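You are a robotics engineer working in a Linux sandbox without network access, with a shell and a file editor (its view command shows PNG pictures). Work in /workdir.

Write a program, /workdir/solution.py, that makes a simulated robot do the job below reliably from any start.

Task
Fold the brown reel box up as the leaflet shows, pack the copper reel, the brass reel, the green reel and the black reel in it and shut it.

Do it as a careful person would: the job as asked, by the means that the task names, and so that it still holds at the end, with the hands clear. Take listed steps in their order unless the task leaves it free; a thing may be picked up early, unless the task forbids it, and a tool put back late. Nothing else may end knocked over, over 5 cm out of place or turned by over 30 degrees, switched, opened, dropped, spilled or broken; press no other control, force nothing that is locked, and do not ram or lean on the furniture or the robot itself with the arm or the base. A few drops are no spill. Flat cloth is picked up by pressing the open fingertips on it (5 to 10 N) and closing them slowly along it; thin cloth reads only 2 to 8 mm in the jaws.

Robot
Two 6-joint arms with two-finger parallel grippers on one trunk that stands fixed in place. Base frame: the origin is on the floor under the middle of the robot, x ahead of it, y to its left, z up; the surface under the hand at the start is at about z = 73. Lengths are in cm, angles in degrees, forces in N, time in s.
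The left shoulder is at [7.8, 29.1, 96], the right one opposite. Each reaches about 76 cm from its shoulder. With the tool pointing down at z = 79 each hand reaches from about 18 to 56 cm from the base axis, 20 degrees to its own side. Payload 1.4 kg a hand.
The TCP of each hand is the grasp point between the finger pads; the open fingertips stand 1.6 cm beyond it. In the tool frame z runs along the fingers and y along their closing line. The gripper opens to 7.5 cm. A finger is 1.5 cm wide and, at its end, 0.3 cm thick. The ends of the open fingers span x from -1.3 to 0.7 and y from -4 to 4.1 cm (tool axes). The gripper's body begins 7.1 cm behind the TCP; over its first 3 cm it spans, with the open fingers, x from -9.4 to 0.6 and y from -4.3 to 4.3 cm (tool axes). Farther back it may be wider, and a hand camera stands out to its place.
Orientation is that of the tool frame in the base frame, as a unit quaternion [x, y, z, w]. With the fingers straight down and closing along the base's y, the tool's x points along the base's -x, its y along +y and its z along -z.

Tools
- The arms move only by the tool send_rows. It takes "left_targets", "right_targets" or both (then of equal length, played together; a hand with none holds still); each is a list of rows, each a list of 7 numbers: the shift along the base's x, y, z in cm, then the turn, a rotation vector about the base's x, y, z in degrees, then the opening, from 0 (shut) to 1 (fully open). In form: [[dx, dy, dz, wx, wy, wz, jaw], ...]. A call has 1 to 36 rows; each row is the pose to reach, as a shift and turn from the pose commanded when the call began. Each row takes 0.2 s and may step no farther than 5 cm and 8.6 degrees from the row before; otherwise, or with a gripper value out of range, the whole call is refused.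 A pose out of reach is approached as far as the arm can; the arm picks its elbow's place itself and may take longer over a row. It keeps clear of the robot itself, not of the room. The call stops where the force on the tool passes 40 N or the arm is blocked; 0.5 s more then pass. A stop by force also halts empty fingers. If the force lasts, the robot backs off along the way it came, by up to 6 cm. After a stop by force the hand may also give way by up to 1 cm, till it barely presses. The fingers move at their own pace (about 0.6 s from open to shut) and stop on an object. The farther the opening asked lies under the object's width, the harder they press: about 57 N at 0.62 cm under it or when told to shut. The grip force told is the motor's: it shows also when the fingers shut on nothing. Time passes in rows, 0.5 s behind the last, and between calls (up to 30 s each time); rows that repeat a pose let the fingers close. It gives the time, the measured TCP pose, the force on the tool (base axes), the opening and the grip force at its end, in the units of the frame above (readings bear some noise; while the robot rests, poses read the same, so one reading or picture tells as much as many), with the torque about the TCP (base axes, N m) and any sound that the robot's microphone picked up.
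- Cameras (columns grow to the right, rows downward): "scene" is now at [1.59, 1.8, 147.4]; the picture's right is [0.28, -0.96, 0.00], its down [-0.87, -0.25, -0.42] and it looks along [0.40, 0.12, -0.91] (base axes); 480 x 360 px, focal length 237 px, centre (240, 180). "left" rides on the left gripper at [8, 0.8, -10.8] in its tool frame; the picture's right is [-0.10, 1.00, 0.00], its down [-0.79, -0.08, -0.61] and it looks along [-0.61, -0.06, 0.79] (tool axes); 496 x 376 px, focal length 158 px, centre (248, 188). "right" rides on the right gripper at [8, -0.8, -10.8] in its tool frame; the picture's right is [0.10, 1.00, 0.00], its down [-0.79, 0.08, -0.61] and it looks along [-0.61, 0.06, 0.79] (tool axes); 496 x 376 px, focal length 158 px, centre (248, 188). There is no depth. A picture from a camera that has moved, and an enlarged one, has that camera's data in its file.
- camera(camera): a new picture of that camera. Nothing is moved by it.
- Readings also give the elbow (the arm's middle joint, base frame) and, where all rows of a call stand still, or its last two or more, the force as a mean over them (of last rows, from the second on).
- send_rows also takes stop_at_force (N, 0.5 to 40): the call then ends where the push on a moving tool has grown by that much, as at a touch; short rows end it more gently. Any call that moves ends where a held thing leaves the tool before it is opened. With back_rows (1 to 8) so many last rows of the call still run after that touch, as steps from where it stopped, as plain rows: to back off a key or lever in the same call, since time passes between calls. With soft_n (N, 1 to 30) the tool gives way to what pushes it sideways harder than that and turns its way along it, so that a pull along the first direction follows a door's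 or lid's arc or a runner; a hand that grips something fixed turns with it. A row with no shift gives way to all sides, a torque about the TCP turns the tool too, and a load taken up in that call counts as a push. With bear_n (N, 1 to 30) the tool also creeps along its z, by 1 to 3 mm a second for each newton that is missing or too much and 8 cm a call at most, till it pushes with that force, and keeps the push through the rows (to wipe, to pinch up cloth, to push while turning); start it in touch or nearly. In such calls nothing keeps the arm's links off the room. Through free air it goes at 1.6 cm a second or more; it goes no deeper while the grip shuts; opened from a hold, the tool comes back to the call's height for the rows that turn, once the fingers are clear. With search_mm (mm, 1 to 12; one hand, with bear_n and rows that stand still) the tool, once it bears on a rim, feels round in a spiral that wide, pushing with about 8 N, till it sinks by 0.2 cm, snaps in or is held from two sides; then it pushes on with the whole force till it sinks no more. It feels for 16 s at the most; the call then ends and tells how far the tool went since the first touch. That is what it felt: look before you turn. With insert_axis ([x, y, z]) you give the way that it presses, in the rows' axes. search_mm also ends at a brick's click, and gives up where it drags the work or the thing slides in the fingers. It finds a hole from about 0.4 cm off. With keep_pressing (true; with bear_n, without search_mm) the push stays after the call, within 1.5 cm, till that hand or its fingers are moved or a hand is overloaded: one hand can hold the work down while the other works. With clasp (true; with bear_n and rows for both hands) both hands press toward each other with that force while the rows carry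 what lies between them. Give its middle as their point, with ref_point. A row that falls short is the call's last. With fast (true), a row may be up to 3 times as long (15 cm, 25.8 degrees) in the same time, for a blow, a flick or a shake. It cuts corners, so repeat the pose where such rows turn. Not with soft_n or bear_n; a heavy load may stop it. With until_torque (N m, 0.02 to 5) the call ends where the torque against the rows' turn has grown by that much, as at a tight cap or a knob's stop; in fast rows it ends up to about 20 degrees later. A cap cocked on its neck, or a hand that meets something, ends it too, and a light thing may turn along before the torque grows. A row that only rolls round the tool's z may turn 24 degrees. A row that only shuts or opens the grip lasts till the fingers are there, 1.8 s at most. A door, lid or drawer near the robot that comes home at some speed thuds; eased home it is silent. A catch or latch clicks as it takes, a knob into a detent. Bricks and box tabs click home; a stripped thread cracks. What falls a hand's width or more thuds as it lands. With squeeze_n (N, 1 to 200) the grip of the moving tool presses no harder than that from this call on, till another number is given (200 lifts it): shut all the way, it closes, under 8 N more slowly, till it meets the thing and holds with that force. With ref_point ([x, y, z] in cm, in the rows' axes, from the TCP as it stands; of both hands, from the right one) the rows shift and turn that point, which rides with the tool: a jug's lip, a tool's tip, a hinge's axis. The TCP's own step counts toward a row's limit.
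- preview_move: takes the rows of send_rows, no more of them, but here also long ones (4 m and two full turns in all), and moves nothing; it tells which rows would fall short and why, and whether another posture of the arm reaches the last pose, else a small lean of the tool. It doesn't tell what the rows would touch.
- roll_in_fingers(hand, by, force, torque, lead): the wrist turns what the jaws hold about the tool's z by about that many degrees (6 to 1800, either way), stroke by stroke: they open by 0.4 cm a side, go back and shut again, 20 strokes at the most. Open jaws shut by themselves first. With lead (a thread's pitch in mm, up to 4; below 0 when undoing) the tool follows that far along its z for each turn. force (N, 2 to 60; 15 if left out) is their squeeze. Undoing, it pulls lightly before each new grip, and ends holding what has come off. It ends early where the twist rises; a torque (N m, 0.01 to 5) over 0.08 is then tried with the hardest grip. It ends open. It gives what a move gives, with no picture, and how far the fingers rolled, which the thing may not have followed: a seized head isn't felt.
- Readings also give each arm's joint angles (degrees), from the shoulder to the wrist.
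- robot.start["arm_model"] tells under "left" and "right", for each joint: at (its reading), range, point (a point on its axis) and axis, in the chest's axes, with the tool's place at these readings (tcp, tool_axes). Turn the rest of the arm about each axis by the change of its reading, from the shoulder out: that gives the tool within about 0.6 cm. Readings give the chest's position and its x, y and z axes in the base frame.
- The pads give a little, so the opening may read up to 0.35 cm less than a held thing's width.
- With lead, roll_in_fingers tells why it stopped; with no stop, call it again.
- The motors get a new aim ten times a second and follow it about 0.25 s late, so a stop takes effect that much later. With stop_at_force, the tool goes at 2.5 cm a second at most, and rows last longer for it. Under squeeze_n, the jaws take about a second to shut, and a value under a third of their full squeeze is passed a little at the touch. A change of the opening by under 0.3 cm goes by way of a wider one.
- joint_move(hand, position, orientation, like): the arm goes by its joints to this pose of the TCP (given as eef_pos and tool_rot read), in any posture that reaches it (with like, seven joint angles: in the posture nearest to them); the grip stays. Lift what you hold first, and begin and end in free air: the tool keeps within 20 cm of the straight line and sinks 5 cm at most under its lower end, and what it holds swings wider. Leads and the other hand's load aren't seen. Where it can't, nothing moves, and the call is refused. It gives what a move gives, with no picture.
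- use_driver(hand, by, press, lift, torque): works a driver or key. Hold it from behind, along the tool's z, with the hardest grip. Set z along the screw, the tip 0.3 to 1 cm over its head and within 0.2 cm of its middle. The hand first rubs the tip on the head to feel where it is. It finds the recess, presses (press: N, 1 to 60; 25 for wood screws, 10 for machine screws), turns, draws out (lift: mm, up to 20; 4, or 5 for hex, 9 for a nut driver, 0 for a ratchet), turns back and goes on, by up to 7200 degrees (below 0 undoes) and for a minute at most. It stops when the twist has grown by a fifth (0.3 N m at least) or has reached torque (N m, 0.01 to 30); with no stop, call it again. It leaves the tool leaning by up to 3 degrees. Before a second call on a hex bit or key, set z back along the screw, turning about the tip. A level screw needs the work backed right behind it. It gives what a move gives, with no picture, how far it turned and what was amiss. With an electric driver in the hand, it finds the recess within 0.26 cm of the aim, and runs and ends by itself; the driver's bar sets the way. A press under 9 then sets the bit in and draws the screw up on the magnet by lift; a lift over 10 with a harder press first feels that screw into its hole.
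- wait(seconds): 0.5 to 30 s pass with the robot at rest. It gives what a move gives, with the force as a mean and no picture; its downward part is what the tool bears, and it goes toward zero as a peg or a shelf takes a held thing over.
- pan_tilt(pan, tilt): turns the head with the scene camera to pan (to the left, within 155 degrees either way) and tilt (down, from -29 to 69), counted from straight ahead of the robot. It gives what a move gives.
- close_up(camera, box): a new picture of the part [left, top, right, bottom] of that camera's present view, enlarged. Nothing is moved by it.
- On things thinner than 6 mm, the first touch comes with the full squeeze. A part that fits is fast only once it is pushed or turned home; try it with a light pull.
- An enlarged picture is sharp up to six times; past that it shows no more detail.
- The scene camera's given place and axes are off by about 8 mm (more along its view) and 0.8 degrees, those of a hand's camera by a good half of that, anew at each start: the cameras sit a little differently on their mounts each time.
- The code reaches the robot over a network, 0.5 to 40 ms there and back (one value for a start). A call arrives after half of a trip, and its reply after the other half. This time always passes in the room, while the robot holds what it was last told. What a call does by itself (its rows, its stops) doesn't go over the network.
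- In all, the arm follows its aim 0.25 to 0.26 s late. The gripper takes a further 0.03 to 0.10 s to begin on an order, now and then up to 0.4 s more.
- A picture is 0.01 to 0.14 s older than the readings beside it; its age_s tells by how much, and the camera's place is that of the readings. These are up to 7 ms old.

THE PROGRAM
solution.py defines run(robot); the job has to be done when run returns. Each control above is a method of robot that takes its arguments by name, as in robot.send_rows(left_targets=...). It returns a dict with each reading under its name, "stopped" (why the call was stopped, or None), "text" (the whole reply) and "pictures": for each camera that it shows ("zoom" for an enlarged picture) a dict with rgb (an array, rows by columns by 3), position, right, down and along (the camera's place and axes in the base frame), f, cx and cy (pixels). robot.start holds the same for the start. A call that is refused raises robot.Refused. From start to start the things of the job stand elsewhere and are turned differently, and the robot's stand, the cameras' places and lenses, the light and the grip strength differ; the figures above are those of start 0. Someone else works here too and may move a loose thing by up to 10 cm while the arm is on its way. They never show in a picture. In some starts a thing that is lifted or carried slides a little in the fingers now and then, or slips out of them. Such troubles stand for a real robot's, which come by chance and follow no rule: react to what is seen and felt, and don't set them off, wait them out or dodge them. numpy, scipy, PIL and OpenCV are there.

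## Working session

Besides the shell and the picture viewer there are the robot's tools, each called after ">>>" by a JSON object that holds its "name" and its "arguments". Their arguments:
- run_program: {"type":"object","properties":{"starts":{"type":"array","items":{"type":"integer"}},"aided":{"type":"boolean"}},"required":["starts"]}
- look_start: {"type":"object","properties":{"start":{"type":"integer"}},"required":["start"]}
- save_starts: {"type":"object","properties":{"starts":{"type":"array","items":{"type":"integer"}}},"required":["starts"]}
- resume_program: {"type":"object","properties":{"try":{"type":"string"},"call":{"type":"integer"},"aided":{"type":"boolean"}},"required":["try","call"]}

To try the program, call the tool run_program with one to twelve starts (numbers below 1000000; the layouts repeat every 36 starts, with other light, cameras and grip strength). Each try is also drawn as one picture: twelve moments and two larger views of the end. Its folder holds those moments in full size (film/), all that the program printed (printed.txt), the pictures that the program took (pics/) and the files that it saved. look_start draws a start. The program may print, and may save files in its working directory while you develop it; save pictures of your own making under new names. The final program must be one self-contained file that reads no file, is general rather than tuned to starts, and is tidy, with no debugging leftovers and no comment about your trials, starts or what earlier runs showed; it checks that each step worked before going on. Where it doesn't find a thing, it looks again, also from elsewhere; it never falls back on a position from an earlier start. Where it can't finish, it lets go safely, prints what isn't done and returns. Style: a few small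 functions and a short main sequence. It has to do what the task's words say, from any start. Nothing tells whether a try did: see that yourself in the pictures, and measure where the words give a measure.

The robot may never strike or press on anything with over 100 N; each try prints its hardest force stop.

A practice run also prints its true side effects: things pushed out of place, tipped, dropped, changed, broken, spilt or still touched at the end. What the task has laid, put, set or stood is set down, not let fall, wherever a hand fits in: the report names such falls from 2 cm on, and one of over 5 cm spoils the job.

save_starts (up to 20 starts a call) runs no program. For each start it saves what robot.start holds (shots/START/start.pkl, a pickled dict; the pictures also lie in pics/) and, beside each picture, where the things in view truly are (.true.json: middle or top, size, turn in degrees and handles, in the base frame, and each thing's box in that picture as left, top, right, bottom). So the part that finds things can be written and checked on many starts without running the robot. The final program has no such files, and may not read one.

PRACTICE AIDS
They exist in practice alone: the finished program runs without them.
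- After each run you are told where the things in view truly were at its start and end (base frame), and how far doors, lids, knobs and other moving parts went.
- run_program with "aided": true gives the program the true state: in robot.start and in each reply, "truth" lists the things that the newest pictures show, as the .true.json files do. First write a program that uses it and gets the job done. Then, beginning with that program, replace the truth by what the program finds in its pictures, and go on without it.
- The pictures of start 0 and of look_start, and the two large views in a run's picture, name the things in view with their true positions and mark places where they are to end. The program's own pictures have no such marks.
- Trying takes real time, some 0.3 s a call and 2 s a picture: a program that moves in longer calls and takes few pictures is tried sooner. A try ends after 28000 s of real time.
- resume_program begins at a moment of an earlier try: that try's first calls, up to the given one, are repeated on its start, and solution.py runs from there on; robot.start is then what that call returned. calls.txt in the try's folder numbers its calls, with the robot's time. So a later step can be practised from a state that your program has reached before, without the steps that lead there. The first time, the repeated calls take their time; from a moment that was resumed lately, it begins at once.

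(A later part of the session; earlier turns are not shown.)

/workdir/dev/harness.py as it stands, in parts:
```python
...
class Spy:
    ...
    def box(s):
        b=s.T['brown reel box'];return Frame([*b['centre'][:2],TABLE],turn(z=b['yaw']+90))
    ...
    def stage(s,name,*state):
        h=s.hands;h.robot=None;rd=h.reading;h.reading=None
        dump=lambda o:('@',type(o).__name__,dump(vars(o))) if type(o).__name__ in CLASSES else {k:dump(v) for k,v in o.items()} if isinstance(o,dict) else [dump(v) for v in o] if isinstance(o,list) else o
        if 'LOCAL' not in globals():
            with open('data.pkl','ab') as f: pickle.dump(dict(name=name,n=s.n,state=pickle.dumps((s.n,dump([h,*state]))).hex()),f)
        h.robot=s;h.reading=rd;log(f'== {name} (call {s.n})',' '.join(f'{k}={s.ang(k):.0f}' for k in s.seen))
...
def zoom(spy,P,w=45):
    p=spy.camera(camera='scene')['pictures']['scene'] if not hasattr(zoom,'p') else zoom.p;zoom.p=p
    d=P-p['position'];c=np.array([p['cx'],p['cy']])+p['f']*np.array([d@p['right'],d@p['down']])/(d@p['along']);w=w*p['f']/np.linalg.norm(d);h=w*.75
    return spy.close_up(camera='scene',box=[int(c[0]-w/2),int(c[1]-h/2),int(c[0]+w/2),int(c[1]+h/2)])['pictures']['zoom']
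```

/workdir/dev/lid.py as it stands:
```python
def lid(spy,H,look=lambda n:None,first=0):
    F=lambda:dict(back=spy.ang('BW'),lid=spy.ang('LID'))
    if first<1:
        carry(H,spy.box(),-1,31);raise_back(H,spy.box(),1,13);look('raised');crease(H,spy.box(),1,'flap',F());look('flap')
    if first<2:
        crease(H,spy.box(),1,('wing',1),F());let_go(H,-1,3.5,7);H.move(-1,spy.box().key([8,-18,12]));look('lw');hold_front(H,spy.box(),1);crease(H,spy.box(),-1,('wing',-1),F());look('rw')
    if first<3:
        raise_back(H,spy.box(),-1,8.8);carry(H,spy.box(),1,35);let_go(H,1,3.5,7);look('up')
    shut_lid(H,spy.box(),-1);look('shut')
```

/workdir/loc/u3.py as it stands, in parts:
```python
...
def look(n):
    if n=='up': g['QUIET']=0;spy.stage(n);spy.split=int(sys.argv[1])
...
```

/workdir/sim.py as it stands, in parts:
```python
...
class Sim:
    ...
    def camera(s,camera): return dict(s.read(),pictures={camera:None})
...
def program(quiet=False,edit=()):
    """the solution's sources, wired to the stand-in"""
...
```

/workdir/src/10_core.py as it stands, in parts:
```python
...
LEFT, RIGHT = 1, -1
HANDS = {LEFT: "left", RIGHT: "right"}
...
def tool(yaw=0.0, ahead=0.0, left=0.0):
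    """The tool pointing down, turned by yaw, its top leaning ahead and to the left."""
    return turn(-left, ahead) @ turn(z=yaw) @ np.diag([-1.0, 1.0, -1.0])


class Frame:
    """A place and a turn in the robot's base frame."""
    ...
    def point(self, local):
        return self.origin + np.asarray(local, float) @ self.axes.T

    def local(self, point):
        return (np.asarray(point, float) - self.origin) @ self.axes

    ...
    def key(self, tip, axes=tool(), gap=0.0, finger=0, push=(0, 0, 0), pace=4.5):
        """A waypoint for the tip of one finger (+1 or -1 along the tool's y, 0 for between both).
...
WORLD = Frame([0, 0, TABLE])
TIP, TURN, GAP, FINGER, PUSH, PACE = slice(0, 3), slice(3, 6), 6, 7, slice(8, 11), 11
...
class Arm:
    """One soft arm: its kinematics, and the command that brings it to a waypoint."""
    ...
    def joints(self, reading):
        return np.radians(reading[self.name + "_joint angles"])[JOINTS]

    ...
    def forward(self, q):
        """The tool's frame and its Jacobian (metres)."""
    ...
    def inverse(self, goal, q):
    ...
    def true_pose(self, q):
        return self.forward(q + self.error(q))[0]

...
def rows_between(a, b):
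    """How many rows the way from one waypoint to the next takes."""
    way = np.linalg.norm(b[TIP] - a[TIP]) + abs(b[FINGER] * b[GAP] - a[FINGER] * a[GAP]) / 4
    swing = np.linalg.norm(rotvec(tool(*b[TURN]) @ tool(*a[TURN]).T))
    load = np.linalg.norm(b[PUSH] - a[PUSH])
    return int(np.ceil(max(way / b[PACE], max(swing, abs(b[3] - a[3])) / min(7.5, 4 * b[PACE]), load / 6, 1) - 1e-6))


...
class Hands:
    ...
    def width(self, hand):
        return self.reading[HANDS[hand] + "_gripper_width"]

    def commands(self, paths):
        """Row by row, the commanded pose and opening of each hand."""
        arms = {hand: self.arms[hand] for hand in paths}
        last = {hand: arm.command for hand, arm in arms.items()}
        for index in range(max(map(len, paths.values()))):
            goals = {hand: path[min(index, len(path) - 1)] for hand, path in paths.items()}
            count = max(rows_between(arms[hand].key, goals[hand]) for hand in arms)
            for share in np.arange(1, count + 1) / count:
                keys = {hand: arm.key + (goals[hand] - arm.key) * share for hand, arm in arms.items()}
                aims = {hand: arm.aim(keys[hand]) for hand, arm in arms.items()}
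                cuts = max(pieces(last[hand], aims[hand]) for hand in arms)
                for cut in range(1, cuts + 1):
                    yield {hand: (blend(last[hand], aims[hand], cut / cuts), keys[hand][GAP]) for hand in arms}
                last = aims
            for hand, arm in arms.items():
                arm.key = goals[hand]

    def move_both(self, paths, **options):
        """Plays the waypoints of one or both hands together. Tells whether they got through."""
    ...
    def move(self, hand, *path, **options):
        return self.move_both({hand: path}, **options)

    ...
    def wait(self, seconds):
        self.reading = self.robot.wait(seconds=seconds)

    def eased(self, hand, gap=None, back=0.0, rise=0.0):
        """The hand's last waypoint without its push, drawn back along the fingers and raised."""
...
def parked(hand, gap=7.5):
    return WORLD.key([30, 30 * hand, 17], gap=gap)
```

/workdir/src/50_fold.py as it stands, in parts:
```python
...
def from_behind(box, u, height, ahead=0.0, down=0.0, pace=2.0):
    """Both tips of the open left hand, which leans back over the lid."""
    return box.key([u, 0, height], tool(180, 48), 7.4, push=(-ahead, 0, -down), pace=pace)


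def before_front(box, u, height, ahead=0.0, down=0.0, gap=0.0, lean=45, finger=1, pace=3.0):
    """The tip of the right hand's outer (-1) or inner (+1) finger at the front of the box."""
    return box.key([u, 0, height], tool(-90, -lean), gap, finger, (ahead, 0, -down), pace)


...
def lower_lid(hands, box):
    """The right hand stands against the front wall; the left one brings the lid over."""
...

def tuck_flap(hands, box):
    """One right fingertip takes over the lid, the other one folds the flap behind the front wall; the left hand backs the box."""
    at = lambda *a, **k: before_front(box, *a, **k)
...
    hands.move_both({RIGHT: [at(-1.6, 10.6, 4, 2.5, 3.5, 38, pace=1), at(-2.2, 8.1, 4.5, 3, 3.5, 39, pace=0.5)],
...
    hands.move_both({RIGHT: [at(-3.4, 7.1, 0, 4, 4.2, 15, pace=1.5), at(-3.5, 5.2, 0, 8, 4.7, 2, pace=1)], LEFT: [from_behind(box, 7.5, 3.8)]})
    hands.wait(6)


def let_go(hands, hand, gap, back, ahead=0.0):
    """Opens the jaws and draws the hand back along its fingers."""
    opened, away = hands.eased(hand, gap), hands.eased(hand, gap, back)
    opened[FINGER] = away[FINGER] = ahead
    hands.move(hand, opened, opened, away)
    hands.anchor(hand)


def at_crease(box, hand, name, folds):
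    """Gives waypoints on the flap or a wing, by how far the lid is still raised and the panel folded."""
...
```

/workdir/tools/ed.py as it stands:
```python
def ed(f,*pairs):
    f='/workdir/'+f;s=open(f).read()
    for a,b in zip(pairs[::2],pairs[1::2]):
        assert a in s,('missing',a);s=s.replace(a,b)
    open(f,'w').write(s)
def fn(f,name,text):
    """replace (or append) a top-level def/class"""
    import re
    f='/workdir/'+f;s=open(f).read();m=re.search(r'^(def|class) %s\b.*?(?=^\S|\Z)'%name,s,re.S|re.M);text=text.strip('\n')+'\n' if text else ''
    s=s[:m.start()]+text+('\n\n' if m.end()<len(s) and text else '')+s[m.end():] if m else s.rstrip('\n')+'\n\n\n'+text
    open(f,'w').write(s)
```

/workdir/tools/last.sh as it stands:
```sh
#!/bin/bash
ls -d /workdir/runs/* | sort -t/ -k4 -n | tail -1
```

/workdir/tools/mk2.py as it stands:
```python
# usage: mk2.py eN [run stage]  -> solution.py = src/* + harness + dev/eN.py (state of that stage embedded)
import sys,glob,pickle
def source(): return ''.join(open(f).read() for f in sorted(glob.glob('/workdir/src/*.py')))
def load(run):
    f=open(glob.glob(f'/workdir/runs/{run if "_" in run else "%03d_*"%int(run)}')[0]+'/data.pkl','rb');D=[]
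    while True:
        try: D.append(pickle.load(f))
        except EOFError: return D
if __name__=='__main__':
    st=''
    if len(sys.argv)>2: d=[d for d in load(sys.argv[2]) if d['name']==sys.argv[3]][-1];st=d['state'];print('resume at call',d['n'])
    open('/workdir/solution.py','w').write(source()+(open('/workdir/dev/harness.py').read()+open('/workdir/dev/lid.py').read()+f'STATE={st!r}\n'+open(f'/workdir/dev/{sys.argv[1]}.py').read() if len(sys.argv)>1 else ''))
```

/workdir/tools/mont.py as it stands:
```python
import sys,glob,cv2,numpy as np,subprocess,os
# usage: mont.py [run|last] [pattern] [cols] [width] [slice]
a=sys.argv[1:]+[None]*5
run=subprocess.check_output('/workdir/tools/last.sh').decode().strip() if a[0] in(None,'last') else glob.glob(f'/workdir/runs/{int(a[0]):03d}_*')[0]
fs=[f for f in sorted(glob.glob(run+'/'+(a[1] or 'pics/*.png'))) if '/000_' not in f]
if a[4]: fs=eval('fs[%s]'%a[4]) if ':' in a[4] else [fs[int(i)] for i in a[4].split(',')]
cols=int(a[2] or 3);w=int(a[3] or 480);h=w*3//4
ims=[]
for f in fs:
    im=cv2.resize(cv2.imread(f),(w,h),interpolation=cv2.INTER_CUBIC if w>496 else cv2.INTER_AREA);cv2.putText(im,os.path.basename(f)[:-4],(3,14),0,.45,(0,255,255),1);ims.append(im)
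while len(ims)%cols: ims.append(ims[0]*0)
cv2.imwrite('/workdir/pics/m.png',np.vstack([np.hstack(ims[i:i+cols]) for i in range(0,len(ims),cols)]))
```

```bash
cd /workdir && PYTHONPATH=tools python3 - <<'E'
from ed import *
F='src/50_fold.py'
ed('src/10_core.py','''    def commands(self, paths):''','''    def tip(self, hand):
        """Where the fingertip of the hand's last waypoint has got to."""
        arm = self.arms[hand]
        return arm.true_pose(arm.joints(self.reading)).point([-0.15, arm.key[FINGER] * self.width(hand) / 2, 1.6])

    def commands(self, paths):''')
fn(F,'tuck_flap','''
def tuck_flap(hands, box):
    """One right fingertip takes over the lid, the other one folds the flap behind the front wall; the left hand backs the box."""
    def at(u, *way, **how):
        return before_front(box, u + deeper, *way, **how)

    deeper = 0.0
    hands.move(RIGHT, at(-11, 4.5), at(-10, 14.5, lean=35), at(-2, 14.5, gap=5, lean=10), at(-2, 10.6, 0, 2, 5, 5, pace=1))
    hands.move(LEFT, *[from_behind(box, *spot, pace=3) for spot in ((3, 9.3), (8.7, 7), (8.7, 3.8), (7.5, 3.8))])
    hands.move_both({RIGHT: [at(-1.9, 10.8, 4, 2.5, 3.5, 38, pace=1)], LEFT: [from_behind(box, 7.5, 3.8, 1.5)]})
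    for span in (9.2, 8.7, 8.2):
        deeper += box.local(hands.tip(LEFT))[0] - box.local(hands.tip(RIGHT))[0] - span
        hands.move(RIGHT, at(-1.9, 10.8, 4, 2.5, 3.5, 38, pace=0.5), at(-2.5, 8.2, 4.5, 3, 3.5, 39, pace=0.5))
        if box.local(hands.tip(RIGHT))[2] < 8.8:
            break
        hands.move(RIGHT, at(-1.9, 10.8, 4, 2.5, 3.5, 38, pace=1))
    deeper /= 2
    hands.move_both({RIGHT: [at(-3.3, 7.1, 0, 4, 4.2, 15, pace=1.5), at(-3.4, 5.2, 0, 8, 4.7, 2, pace=1)], LEFT: [from_behind(box, 7.5, 3.8)]})
    hands.wait(6)
''')
E
python3 loc/m3.py "[(),[('(9.2, 8.7, 8.2)','(9.7, 9.2, 8.7)')]]" 20
```

```text
[] ok114 ok109 ok102 ok110 ok117 ok109 ok112 ok116 ok106 ok108 ok108 ok104 ok117 ok101 ok114 ok102 ok103 ok112 ok100 ok104
['(9.7, 9.2, 8.7)'] ok110 ok98 ok96 ok101 ok109 ok98 ok100 ok107 ok98 ok102 ok100 ok104 ok105 ok93 ok103 ok102 ok93 ok101 ok100 ok99
```

```bash
cd /workdir
sed -i 's/(9.2, 8.7, 8.2)/(9.3, 8.8, 8.3)/' src/50_fold.py; cat > dev/e3.py <<'E'
def run(robot):
  try:
    spy=Spy(robot);H,=spy.load();spy.strict=1;look=lambda n:(zoom(spy,spy.box().point([2,0,3]),40),spy.stage(n));spy.camera(camera='scene')
    b=spy.box();lower_lid(H,b);look('low');spy.split=5;tuck_flap(H,b);spy.split=0;look('down')
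    H.move_both({h:[H.eased(h),H.eased(h,back=12)] for h in HANDS});look('shut');H.wait(10);H.wait(20)
  except GiveUp: zoom(spy,spy.box().point([8,0,3]),58)
E
python3 tools/mk2.py e3 43 turned
```

```text
resume at call 96
```

>>> {"name": "resume_program", "arguments": {"try": "043_start0", "call": 96, "aided": true}}

```text
start 0: the program ran to its end; ended at 308 s after 23 calls; force stops 0; side effects: none; picture: runs/046_start0/film.png
truly, at the start (base frame, cm): brown reel box middle [38.1, 4.8, 73.1], turned -96.0 degrees; copper reel middle [19.8, -11.7, 74.0], turned -4.0 degrees; brown reel box inside top [38.3, 4.8, 73.3], turned -96.0 degrees; brass reel middle [21.8, 30.1, 74.0], turned -62.0 degrees; green reel middle [32.0, -16.0, 74.0], turned -86.0 degrees; black reel middle [53.9, 26.8, 74.0], turned -71.0 degrees; brown reel box right side middle [36.9, -6.9, 73.1], turned to 0.0 degrees (shut 90.0, open 0.0); brown reel box right front ear middle [27.7, -5.9, 73.1], turned to -0.0 degrees (shut 90.0, open 0.0); brown reel box right back ear middle [46.0, -7.8, 73.1], turned to 0.0 degrees (shut 90.0, open 0.0); brown reel box front wall middle [28.9, 5.7, 73.1], turned to -0.0 degrees (shut 90.0, open 0.0); brown reel box left front ear middle [30.1, 17.4, 73.1], turned to -0.0 degrees (shut 90.0, open 0.0); brown reel box wall top middle [26.1, 6.0, 73.1], turned to -0.0 degrees (shut 90.0, open 0.0); brown reel box inner wall middle [23.2, 6.3, 73.1], turned to -0.0 degrees (shut 90.0, open 0.0); brown reel box left side middle [39.3, 16.4, 73.1], turned to 0.0 degrees (shut 90.0, open 0.0); brown reel box back wall middle [47.3, 3.8, 73.1], turned to -0.0 degrees (shut 90.0, open 0.0); brown reel box right lid wing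 middle [55.1, -7.7, 73.1], turned to 0.0 degrees (shut 90.0, open 0.0)
truly, at the end (base frame, cm): brown reel box middle [36.7, -2.7, 73.1], turned 7.0 degrees; copper reel middle [19.0, -12.8, 74.0], turned -4.0 degrees; brown reel box inside top [36.7, -2.5, 73.3], turned 7.0 degrees; brass reel middle [21.8, 30.1, 74.0], turned -62.0 degrees; green reel middle [33.3, -13.7, 74.0], turned -85.0 degrees; black reel middle [53.9, 26.8, 74.0], turned -71.0 degrees; brown reel box wall top middle [37.5, -9.0, 78.3], turned to 81.0 degrees (shut 90.0, open 0.0); brown reel box lid middle [36.6, -2.0, 78.0], turned to 94.7 degrees (shut 90.0, open 0.0); brown reel box back wall middle [35.8, 4.0, 75.7], turned to 87.7 degrees (shut 90.0, open 0.0); brown reel box inner wall middle [37.5, -8.7, 75.8], turned to 99.4 degrees (shut 90.0, open 0.0); brown reel box front wall middle [37.5, -9.3, 75.7], turned to 89.6 degrees (shut 90.0, open 0.0); brown reel box lid flap middle [37.4, -8.2, 75.6], turned to 83.5 degrees (shut 90.0, open 0.0); brown reel box left back ear middle [29.6, 2.8, 75.7], turned to 89.5 degrees (shut 90.0, open 0.0); brown reel box right back ear middle [42.2, 4.4, 75.7], turned to 89.6 degrees (shut 90.0, open 0.0); brown reel box left lid wing middle [28.0, -3.3, 76.1], turned to 89.8 degrees (shut 90.0, open 0.0); brown reel box right lid wing middle [45.2, -1.1, 76.1], turned to 92.5 degrees (shut 90.0, open 0.0)
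truly, parts that move: brown reel box right side turns from 90 (shut) to 0 (open) degrees: 0 at the start, 0 to 88.9 on the way, 88.8 at the end; brown reel box right front ear turns from 90 (shut) to 0 (open) degrees: -0 at the start, -0 to -0 on the way, -0 at the end; brown reel box right back ear turns from 90 (shut) to 0 (open) degrees: 0 at the start, 0 to 90 on the way, 89.6 at the end; brown reel box front wall turns from 90 (shut) to 0 (open) degrees: -0 at the start, -0 to 89.6 on the way, 89.6 at the end; brown reel box left front ear turns from 90 (shut) to 0 (open) degrees: -0 at the start, -0 to -0 on the way, -0 at the end; brown reel box wall top turns from 90 (shut) to 0 (open) degrees: -0 at the start, -0 to 81 on the way, 81 at the end; brown reel box inner wall turns from 90 (shut) to 0 (open) degrees: -0 at the start, -0 to 99.4 on the way, 99.4 at the end; brown reel box left side turns from 90 (shut) to 0 (open) degrees: 0 at the start, 0 to 89.7 on the way, 89.7 at the end
```

```bash
cd /workdir && cut -c1-200 $(tools/last.sh)/log.txt; python3 tools/mont.py last 'pics/*zoom*.png' 3 480 -3:
```

```text
#98 lower_lid t=246 box(36.5,-1.8,0.0;98/0) RS=89 LS=90 RB=89 LB=89 FW=90 WT=80 IW=99 BW=39 LID=8 RW=93 LW=90 |l F1 w7.41 
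#99 lower_lid t=248 box(36.5,-1.5,0.0;97/0) |l F1 w7.41 |r F2 w0.00 
#100 lower_lid t=252 BW=90 LID=58 |l e0.1,-0.6,0.3 F4 w7.41 
== low (call 102) RS=89 LS=90 RB=90 LB=90 FW=90 WT=80 IW=99 BW=90 LID=58 RW=93 LW=90
#103 tuck_flap.5 t=254 FL=48 |r F1 w0.00 
#104 tuck_flap.10 t=255 |r F3 w4.97 
#105 tuck_flap.15 t=256 LID=61 |r e-0.0,-0.4,-0.4 F2 w4.97 
#106 tuck_flap.5 t=258 |l F2 w7.41 
#107 tuck_flap.10 t=259 |l F1 w7.41 
#108 tuck_flap.5 t=261 FL=78 |l F4 w7.41 |r F2 w4.16 
#109 tuck_flap.10 t=262 BW=89 FL=97 |l F5 w7.41 |r F3 w3.52 
#110 tuck_flap.5 t=264 LID=70 FL=103 |r F5 w3.54/2 
#111 tuck_flap.10 t=265 LID=74 FL=101 |r F5 w3.54/2 
#112 tuck_flap.5 t=267 box(36.7,-2.7,0.0;97/0) BW=87 LID=89 FL=90 |l F1 w7.41 |r F2 w4.40 
#113 tuck_flap.10 t=269 LID=95 FL=84 |l F1 w7.41 |r e-0.3,-0.2,-0.5 F7 w4.68 
#114 tuck_flap(w) t=275 
== down (call 115) RS=89 LS=90 RB=90 LB=90 FW=90 WT=81 IW=99 BW=88 LID=95 RW=92 LW=90 FL=84
#116 run t=277 |l F1 w7.41 |r F3 w4.68 
== shut (call 117) RS=89 LS=90 RB=90 LB=90 FW=90 WT=81 IW=99 BW=88 LID=95 RW=92 LW=90 FL=84
#118 run(w) t=287 
#119 run(w) t=308 
```

View /workdir/pics/m.png

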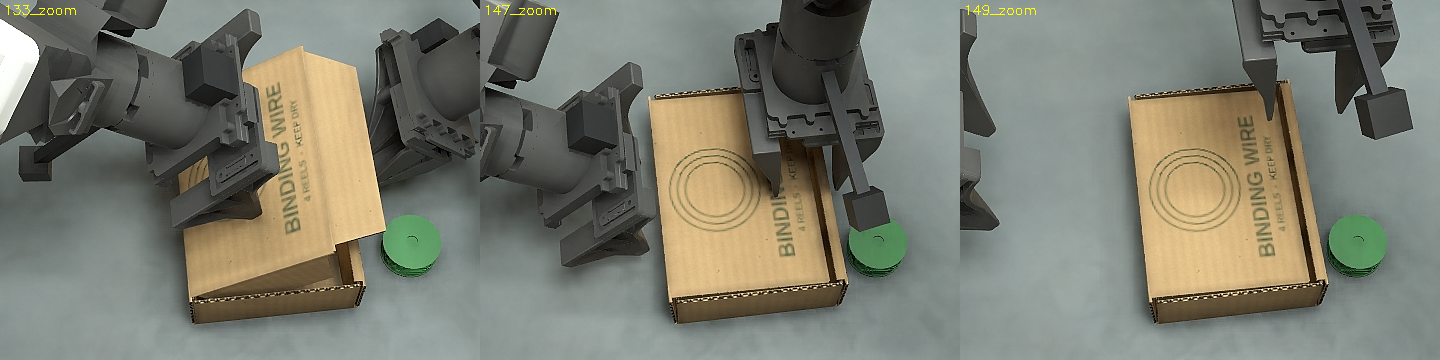

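```bash
cd /workdir && cp -r src /tmp/src_046 && python3 - <<'E'
import cv2,glob,numpy as np
ims=[]
for s in [1,2,4,6,8,9,12,13,16,19,22,26]:
    im=cv2.imread(glob.glob(f'shots/{s}/pics/*scene.png')[0]);cv2.putText(im,str(s),(3,16),0,.6,(0,255,255),2);ims.append(im)
cv2.imwrite('pics/m.png',np.vstack([np.hstack(ims[i:i+4]) for i in range(0,12,4)]))
E
cat tools/cal.py tools/cal2.py; ls runs/018_start0/; sed -n '/^def run/,$p' runs/018_start0/solution.py
```

```text
import pickle,sys,glob,numpy as np,cv2
from scipy.spatial.transform import Rotation as Rot
from scipy.optimize import least_squares
from scipy.ndimage import map_coordinates
np.set_printoptions(precision=2,suppress=True,linewidth=200)
half=[(-17.3,0),(-17.3,3.2),(-17.6,3.5),(-17.6,6.45),(-17.3,6.85),(-17.3,8.5),(-12.45,8.8),(-11.78,8.8),(-11.78,9.2),(-12.25,9.5),(-12.25,12.97),(-10.3,14),(-6.32,14),(-6.32,14.25),(6.32,14.25),(6.32,14),(10.3,14),(12.25,12.97),(12.25,9.5),(12.65,9.6),(13.15,10.3),(13.95,11.05),(15.5,12.1),(17.3,12.97),(21.8,12.97),(23.5,8.75),(24.05,8.7),(24.05,8.2),(28.45,7),(28.45,0)]
O=np.array(half+[(u,-v) for u,v in half[::-1]])
P=[];D=[]
for a,b in zip(O[:-1],O[1:]):
    L=np.linalg.norm(b-a)
    if L<1: continue
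    n=int(L/.5)
    for t in (np.arange(n)+.5)/n: P.append([*(a+(b-a)*t),.3]);D.append([*(b-a)/L,0])
P=np.array(P);D=np.array(D);N=np.cross([0,0,1],D)
ex=lambda v:Rot.from_rotvec(v).as_matrix()
def fit(p,o,B):
    im=p['rgb'].astype(float);c=(im[...,0]-im[...,2]);br=im.mean(2)
    C0=np.array(p['position']);R0=Rot.from_matrix(np.array([p['right'],p['down'],p['along']]).T).as_matrix()
    W=P@B.T+o;Nw=N@B.T;W[((C0-W)*Nw).sum(1)>0,2]-=.3
    def pr(x,W):
        d=(W-C0-x[:3])@ex(x[3:])@R0;return np.array([p['cx'],p['cy']])+p['f']*d[:,:2]/np.maximum(d[:,2:],.1)
    x=np.zeros(6)
    for rad in (25,12,5,3):
        a=pr(x,W);t=pr(x,W+.1*D@B.T)-a;n=t[:,::-1]*[1,-1];n/=np.linalg.norm(n,axis=1)[:,None]+1e-9;n*=np.sign((n*(pr(x,W+.1*Nw)-a)).sum(1))[:,None]
        s=np.arange(-rad-3,rad+3.1,.5);Q=a[:,None]+n[:,None]*s[:,None]-.5
        v=map_coordinates(c,[Q[...,1],Q[...,0]],order=1,cval=np.nan);bb=map_coordinates(br,[Q[...,1],Q[...,0]],order=1)
        g=np.nan_to_num(v[:,:-4]-v[:,4:])[:,4:-4];k=g.argmax(1);i=np.arange(len(k));ok=(g[i,k]>15)&(bb[i,k+11]>60)
        w=np.maximum(g-.5*g[i,k][:,None],0)*(abs(np.arange(g.shape[1])-k[:,None])<5);m=a+n*((w*s[6:-6]).sum(1)/(w.sum(1)+1e-9))[:,None]
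        r=least_squares(lambda x:np.r_[((pr(x,W[ok])-m[ok])*n[ok]).sum(1),x[:3]*.3,x[3:]*3],x,loss='cauchy',f_scale=rad/6);x=r.x
    cov=np.linalg.inv(r.jac.T@r.jac)
    return C0,R0,C0+x[:3],ex(x[3:])@R0,ok.sum(),np.median(abs(r.fun)),np.sqrt(np.diag(cov))[:3].max()
if __name__=='__main__':
  for run in sys.argv[1:]:
    out=pickle.load(open(glob.glob(f'/workdir/runs/{run}*')[0]+'/cal.pkl','rb'));o,a=out[0][2];o=np.r_[o[:2],73];B=ex([0,0,np.radians(a)]);res=[]
    for e in out:
        C0,R0,C,R,n,md,sd=fit(e[1],o,B);dR=R@R0.T
        if e[0]=='zoom': print('scene',C-C0,np.degrees(Rot.from_matrix(dR).as_rotvec()),n,round(md,2));continue
        p,Rt=e[3];tip=p+Rt@[0,0,1.6];dt=C+dR@(tip-C0)-tip;res.append((e[0],e[2],dt,dR,e[6],e[7],sd))
        print(e[0],np.degrees(e[2]).round().astype(int),'dtip',dt,'rot(tool)',np.degrees(Rt.T@Rot.from_matrix(dR).as_rotvec()).round(1),n,round(md,2),round(sd,2))
    pickle.dump(res,open(f'/tmp/cal{run}.pkl','wb'))
import os,sys,glob;os.chdir('/tmp');exec(open('/workdir/exp/lib1.py').read())
import cv2
run=sys.argv[1];res=pickle.load(open(f'/tmp/cal{run}.pkl','rb'))
out=pickle.load(open(glob.glob(f'/workdir/runs/{run}*')[0]+'/cal.pkl','rb'))
for h in(-1,1):
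    K=Kin(MODEL[HAND[h]]);rows=[r for r in res if r[0]==h][:12]
    for name in('joints+mount',):
        A=[];y=[];W=[]
        for _,q,dt,dR,slip,F,sd in rows:
            p,R,J=K.fk(q);Jd=J*np.r_[[100*np.pi/180]*3,1,1,1][:,None];M=np.kron(np.eye(2),R)
            g=J.T@np.r_[0,0,-1,np.cross(R@[-4,0,-11],[0,0,-1])/100]
            A.append({'tool+z':np.c_[M,[0,0,1,0,0,0]],'joints+mount':np.c_[Jd,M],'joints+mount+grav':np.c_[Jd,M,Jd[:,1:5]*g[1:5]*5]}[name]);y.append(np.r_[dt,np.degrees(rv(dR))]-Jd@(g*[0,1.2,1.5,4,6,0]));W.append(np.r_[1,1,1,.4,.4,.4]/max(sd,.12))
        A=np.vstack(A);y=np.hstack(y);W=np.hstack(W);n=A.shape[1];pr=np.ones(n)*.5
        if n>7: pr[6:12]=2.5
        x=np.linalg.lstsq(np.r_[A*W[:,None],np.diag(pr)],np.r_[y*W,np.zeros(n)],rcond=None)[0]
        print(h,name,x,'res',np.sqrt(((A@x-y).reshape(-1,6)**2).mean(0)))
cal.pkl
calls.txt
data.pkl
film
film.png
log.txt
pics
printed.txt
solution.py
def run(robot):
    b=Bot(robot);b.begin();out=[('zoom',b.zoom((5,0,0),75),b.truebox(),None)]
    rng=np.random.default_rng(1)
    for h in (-1,1):
        for u,v,z,yaw,lu,lv,gap in [(0,12,6,0,0,0,7.5),(0,12,2,0,0,10,0),(0,12,2,0,0,-15,4),(0,12,3,0,0,35,0),(-10,10,4,0,0,0,0),(-8,0,4,-90,0,0,7.5),(0,0,4,-45,0,15,0),(8,0,4,-90,-15,0,0),(8,8,4,0,-25,0,0),(0,-5,4,0,0,25,0),(-5,0,12,40,0,0,0),(0,12,2,0,0,10,0)]:
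            b.go({h:b.at([u,h*v,z],ori(h*yaw,lu,h*lv),gap),-h:b.park(-h)},step=4.5,turn=7.5)
            p=b.cam(HAND[h]);out.append((h,p,joints(b.r,HAND[h]),b.pose(h),b.r[HAND[h]+'_gripper_width'],b.q[h].copy(),b.slip[h].copy(),b.r[HAND[h]+'_force']))
        for F in [(0,0,-4),(0,0,-25),(0,8,-25),(0,-8,-25)]:
            b.go({h:[b.at([0,h*15.5,0],ori(),0,0,F)]*3},step=1)
            p=b.cam(HAND[h]);out.append((h,p,joints(b.r,HAND[h]),b.pose(h),b.r[HAND[h]+'_gripper_width'],b.q[h].copy(),b.slip[h].copy(),b.r[HAND[h]+'_force']))
        b.go({h:b.at([0,h*15.5,6])})
    pickle.dump(out,open('cal.pkl','wb'))
    b.call('pan_tilt',pan=120,tilt=0);b.cam()
```

View /workdir/pics/m.png

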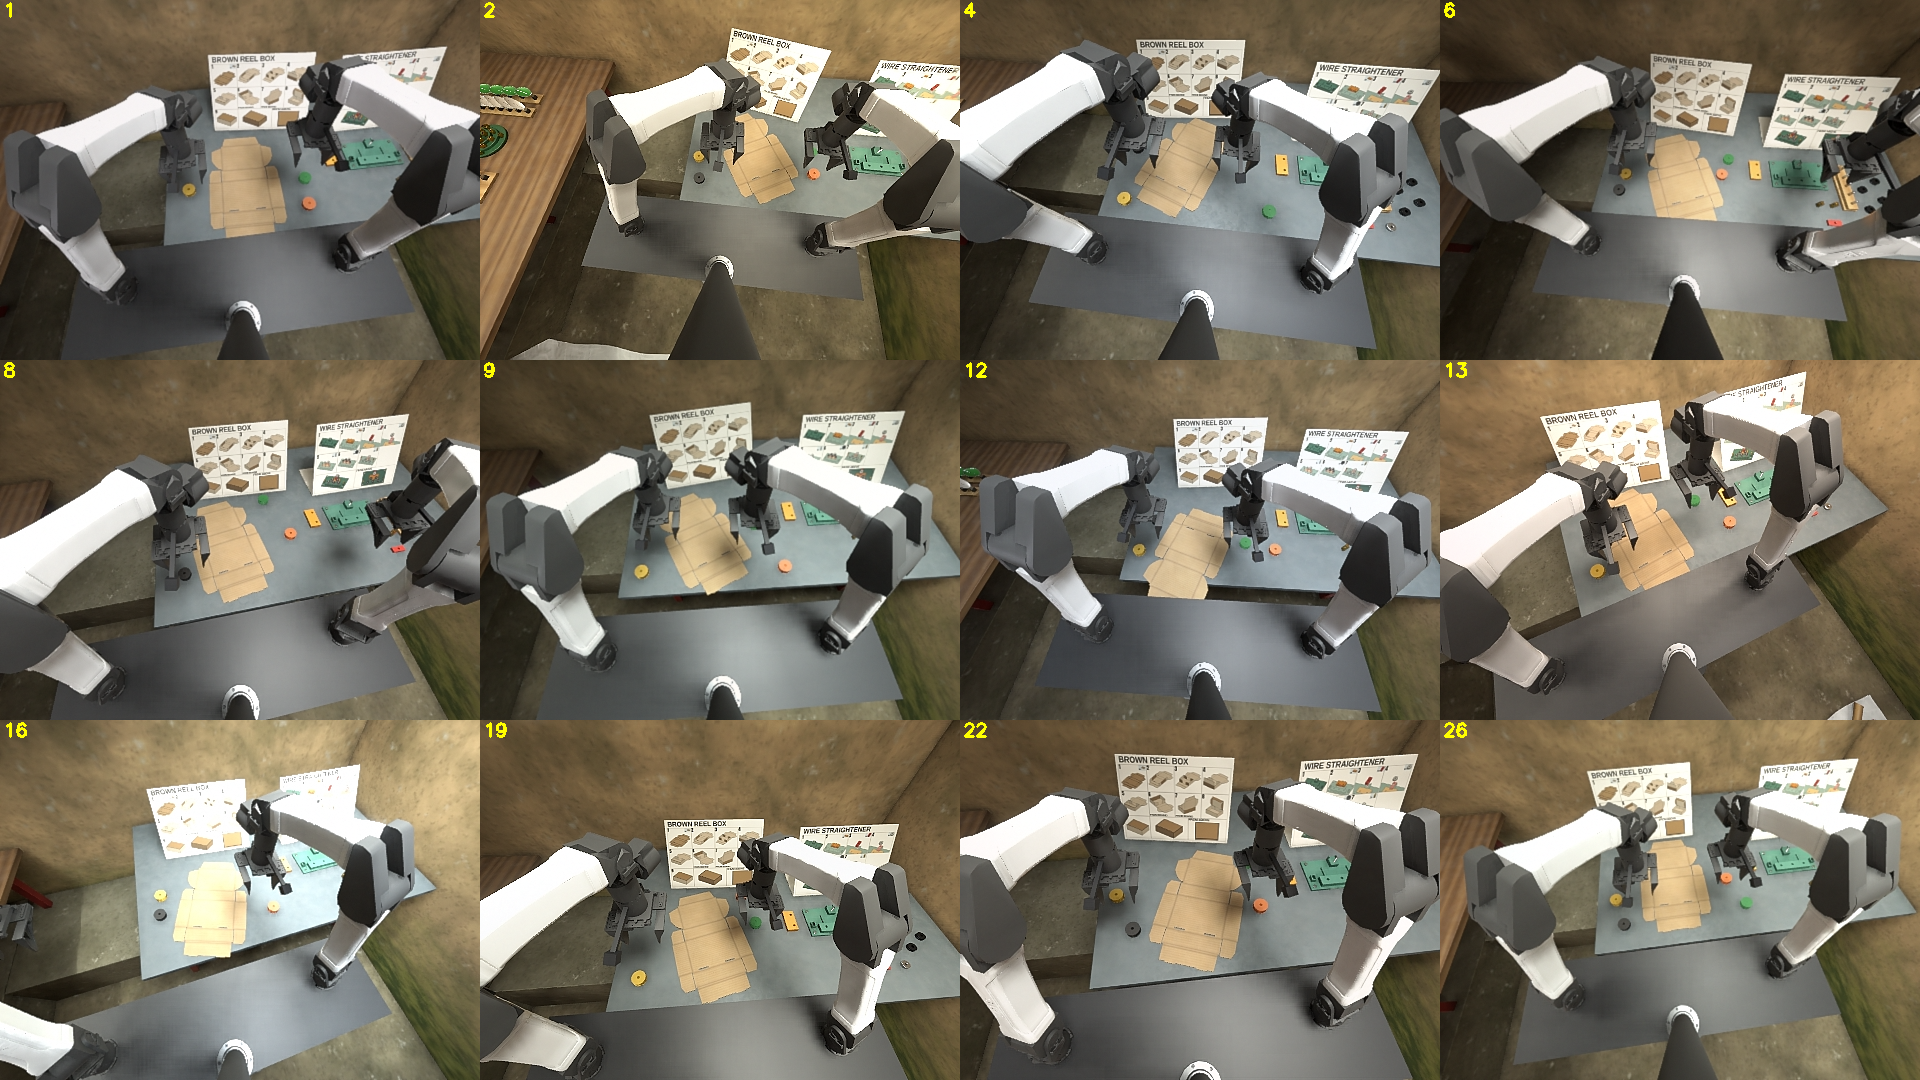

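```bash
cd /workdir && python3 - <<'E'
import pickle,json,glob,numpy as np
np.set_printoptions(precision=1,suppress=True,linewidth=200)
names={};rows=[]
for s in range(36):
    st=pickle.load(open(f'shots/{s}/start.pkl','rb'));T={}
    for f in glob.glob(f'shots/{s}/pics/*.true.json'):
        d=json.load(open(f))
        for t in (d if isinstance(d,list) else d.get('things',d)): T[t['name']]=t
    for n,t in T.items():
        if 'brown reel box ' not in n and 'centre' in t: names.setdefault(n,[]).append(t['centre']+t.get('size',[0,0,0]))
    p=st['pictures']['scene'];rows.append([*p['position'],p['f'],st['pictures']['left']['f'],*st['left_eef_pos'],*st['right_eef_pos'],*st['chest position']])
    b=T['brown reel box'];print(s,'%.0f,%.0f,%.0f'%(*b['centre'][:2],b['yaw']+90),' '.join(k[:2]+('%.0f,%.0f'%tuple(T[k+' reel']['centre'][:2]) if k+' reel' in T else '?') for k in('copper','green','brass','black')),end=' | ' if s%2==0 else '\n')
print(np.min(rows,0),np.max(rows,0),sep='\n')
for n,v in names.items(): print(n,len(v),np.min(v,0),np.max(v,0))
print(st.keys(),p.keys())
E
```

```text
0 38,5,-6 co20,-12 gr32,-16 br22,30 bl54,27 | 1 35,-6,-2 co28,-29 gr39,-31 br39,16 bl54,19
2 40,-14,28 co37,-38 gr48,-37 br40,14 bl30,13 | 3 31,-4,-4 co40,-22 gr31,-32 br38,18 bl52,18
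4 41,13,-21 co54,-13 gr28,-23 br26,31 bl50,32 | 5 42,-17,-12 co39,-39 gr55,-36 br40,11 bl65,14
6 33,2,20 co40,-14 gr48,-17 br37,28 bl29,30 | 7 40,7,14 co34,-17 gr49,-22 br41,25 bl29,24
8 42,-5,9 co47,-31 gr68,-25 br56,20 bl37,14 | 9 43,2,25 co32,-26 gr52,-18 br34,27 bl70,23
10 41,-12,8 co37,-30 gr60,-33 br34,13 bl59,15 | 11 38,-0,-3 co26,-40 gr46,-29 br27,19 bl36,18
12 43,6,160 co41,-28 gr44,-16 br38,29 bl54,25 | 13 35,-4,7 co31,-38 gr47,-30 br32,16 bl44,15
14 34,-3,-3 co26,-21 gr38,-22 br31,19 bl50,20 | 15 28,8,17 co27,-14 gr45,-12 br38,31 bl26,29
16 43,-4,-20 co38,-30 gr? br57,14 bl48,16 | 17 43,1,17 co38,-28 gr61,-20 br31,26 bl40,22
18 46,-13,-5 co59,-30 gr32,-37 br66,12 bl46,12 | 19 38,-0,14 co62,-15 gr48,-19 br28,26 bl61,24
20 38,-15,-25 co30,-41 gr36,-34 br27,12 bl51,8 | 21 35,-12,13 co38,-30 gr54,-27 br28,12 bl54,13
22 40,-4,-19 co41,-26 gr60,-25 br51,24 bl37,18 | 23 43,-4,14 co46,-30 gr57,-31 br45,20 bl31,22
24 45,-7,16 co48,-34 gr62,-28 br50,16 bl40,17 | 25 41,2,-27 co41,-25 gr24,-29 br33,19 bl60,19
26 43,-3,1 co46,-26 gr33,-32 br41,22 bl30,18 | 27 46,3,-20 co48,-22 gr28,-18 br31,24 bl56,26
28 32,-4,34 co26,-33 gr50,-21 br35,23 bl56,17 | 29 31,-13,8 co22,-33 gr42,-33 br52,12 bl43,14
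30 34,-3,31 co51,-22 gr29,-31 br25,23 bl43,21 | 31 33,7,0 co43,-14 gr39,-27 br33,31 bl44,30
32 37,-7,-3 co28,-42 gr40,-26 br30,17 bl43,14 | 33 44,10,-26 co33,-13 gr57,-15 br50,34 bl35,29
34 37,-3,27 co41,-29 gr51,-22 br64,23 bl33,20 | 35 46,0,7 co33,-27 gr51,-24 br35,26 bl58,20
[  1.2  -3.  147.  180.1 157.8  25.8   0.4  94.2  23.7 -59.3  94.   -0.   -0.   96. ]
[  3.9   2.  149.6 249.4 157.8  37.3  48.4 101.6  37.   -6.7 100.9   0.    0.   96. ]
brown reel box 36 [ 28.3 -16.9  73.1  18.3  13.3   0.3] [46.5 13.1 73.1 18.3 13.3  0.3]
copper reel 36 [ 19.8 -41.5  74.    4.8   4.8   2. ] [ 62.3 -11.7  74.    4.8   4.8   2. ]
brass reel 36 [21.8 11.3 74.   4.8  4.8  2. ] [66.3 33.5 74.   4.8  4.8  2. ]
green reel 35 [ 23.6 -37.4  74.    4.8   4.8   2. ] [ 67.8 -12.1  74.    4.8   4.8   2. ]
black reel 36 [26.1  7.6 74.   4.8  4.8  2. ] [69.5 31.9 74.   4.8  4.8  2. ]
slide block 9 [ 43.  -48.5  73.8   9.    4.4   1.6] [ 58.  -28.5  73.8   9.    4.4   1.6]
wire guide 5 [ 28.5 -78.   74.8   1.    1.6   3.6] [ 43.5 -58.   74.8   1.    1.6   3.6]
clamp bar 5 [ 21.5 -77.   73.6   2.2   5.    1.2] [ 36.5 -57.   73.6   2.2   5.    1.2]
steel thumb nut 3 [ 31.5 -85.5  73.7   3.    3.    1.5] [ 36.5 -65.5  73.7   3.    3.    1.5]
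axle pin 3 [ 37.  -84.5  76.3   1.    1.    4.2] [ 48.2 -64.5  76.3   1.    1.    4.2]
pin rack 1 [ 47.  -84.5  74.3   4.8  20.    2.6] [ 47.  -84.5  74.3   4.8  20.    2.6]
dict_keys(['stopped', 'text', 'time_s', 'left_eef_pos', 'left_tool_rot', 'left_force', 'left_torque', 'left_gripper_width', 'left_finger_force', 'left_joint angles', 'left_elbow', 'right_eef_pos', 'right_tool_rot', 'right_force', 'right_torque', 'right_gripper_width', 'right_finger_force', 'right_joint angles', 'right_elbow', 'chest position', 'chest axes', 'head pan, tilt', 'pictures', 'arm_model']) dict_keys(['position', 'right', 'down', 'along', 'f', 'cx', 'cy', 'age_s', 'rgb'])
```

```bash
cd /workdir && cat > loc/design.py <<'E'
import sys;sys.path.insert(0,'/workdir');from mc import *
g=program(True);globals().update({k:v for k,v in g.items() if k[0]!='_'})
st=pickle.load(open('/workdir/shots/0/start.pkl','rb'));A=Arm('left',st);q0=A.inverse(Frame([30,20,88],tool()),A.q)
def Jof(tip,yaw,ah,le,at):
    ax=tool(yaw,ah,le);goal=Frame(WORLD.point(tip)-ax@[0,0,1.6],ax);q=A.inverse(goal,q0);p,J=A.forward(q)
    ok=np.linalg.norm(p.origin-goal.origin)<.05 and (q>A.limits[0]+.1).all() and (q<A.limits[1]-.1).all() and q[2]>.6
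    J=J*np.r_[[100*np.pi/180]*3,1,1,1][:,None];J[:3]+=np.cross(np.radians(J[3:].T),ax@at).T;return J,ax,ok,p.point([8,0,-11])
work=[Jof(*w,[0,0,1.6])[0] for w in[((32,11,0),0,0,3),((32,8,0),0,0,-20),((32,15,0),0,-5,12),((30,3,0),0,0,25),((27,2,2),-90,0,28),((39,6,3),-150,0,0),((50,8,4),-90,-10,42),((36,3,4),-82,0,48),((36,-4,9),0,0,30),((40,25,1),0,-25,0)]]
def post(P):
    I=np.diag(1/np.r_[.9,.9,.9,1.5,1.8,1.8,.4,.4,.5,.45,.45,.45]**2)
    for p in P:
        J,ax,ok,c=Jof(p[:3],*p[3:],[8,0,-11]);d=ax@[-.61,0,.79];hit=c+d*(73-c[2])/d[2]
        if not ok or c[0]<21 or c[1]<6 or c[2]<84 or c[0]>52 or d[2]>-.55 or not(24<hit[0]<56 and -14<hit[1]<12): return None
        H=np.c_[J,np.kron(np.eye(2),ax)]/np.r_[.17,.17,.17,.4,.4,.4][:,None];I+=H.T@H
    C=np.linalg.inv(I)[:6,:6];return np.sqrt(np.mean([np.diag(J@C@J.T) for J in work],0))
def rows(P): K=[parked(1)]+[WORLD.key(p[:3],tool(*p[3:])) for p in P]+[parked(1)];return sum(rows_between(a,b)+3 for a,b in zip(K,K[1:]))
if __name__=='__main__':
  r=np.random.default_rng(0);print('none',post([]));lo,hi=[27,10,6,-150,-30,-5],[48,18,12,40,15,45]
  for n in(3,4,5):
    P=[]
    while len(P)<n:
        p=r.uniform(lo,hi).round()
        if post([p]) is not None: P.append(p)
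    P=np.array(sorted(P,key=lambda p:p[3]));cost=lambda P:(lambda s:9 if s is None else np.linalg.norm(s*[1,1,1,.1,.1,.1])+rows(P)*.0008)(post(P));c=cost(P)
    for i in range(700):
        Q=P.copy();k=r.integers(n);Q[k]=np.clip(Q[k]+r.normal(0,1,6)*[4,2,2,25,10,10]*(r.random(6)<.5),lo,hi).round();d=cost(Q)
        if d<c: P,c=Q,d
    print(n,P.astype(int).tolist(),post(P),rows(P))
E
time python3 loc/design.py
```

```text
none [0.97 0.83 0.69 1.8  2.05 1.93]
3 [[44, 18, 12, -125, 15, 11], [48, 10, 6, -65, -30, -5], [48, 10, 6, 40, -16, 45]] [0.13 0.12 0.15 0.23 0.3  0.43] 65
4 [[32, 10, 9, -18, -17, -5], [48, 12, 6, -132, -30, 30], [38, 18, 12, -138, 15, -5], [48, 10, 8, -16, 15, 45]] [0.12 0.11 0.12 0.22 0.28 0.42] 68
5 [[48, 18, 6, -128, -30, 27], [36, 10, 6, -101, -30, -5], [44, 18, 11, -126, 15, 10], [45, 11, 12, -10, 15, 45], [32, 10, 12, 9, -12, 4]] [0.1  0.1  0.12 0.2  0.26 0.41] 76
real	0m12.796s
user	0m12.575s
sys	0m0.089s
```

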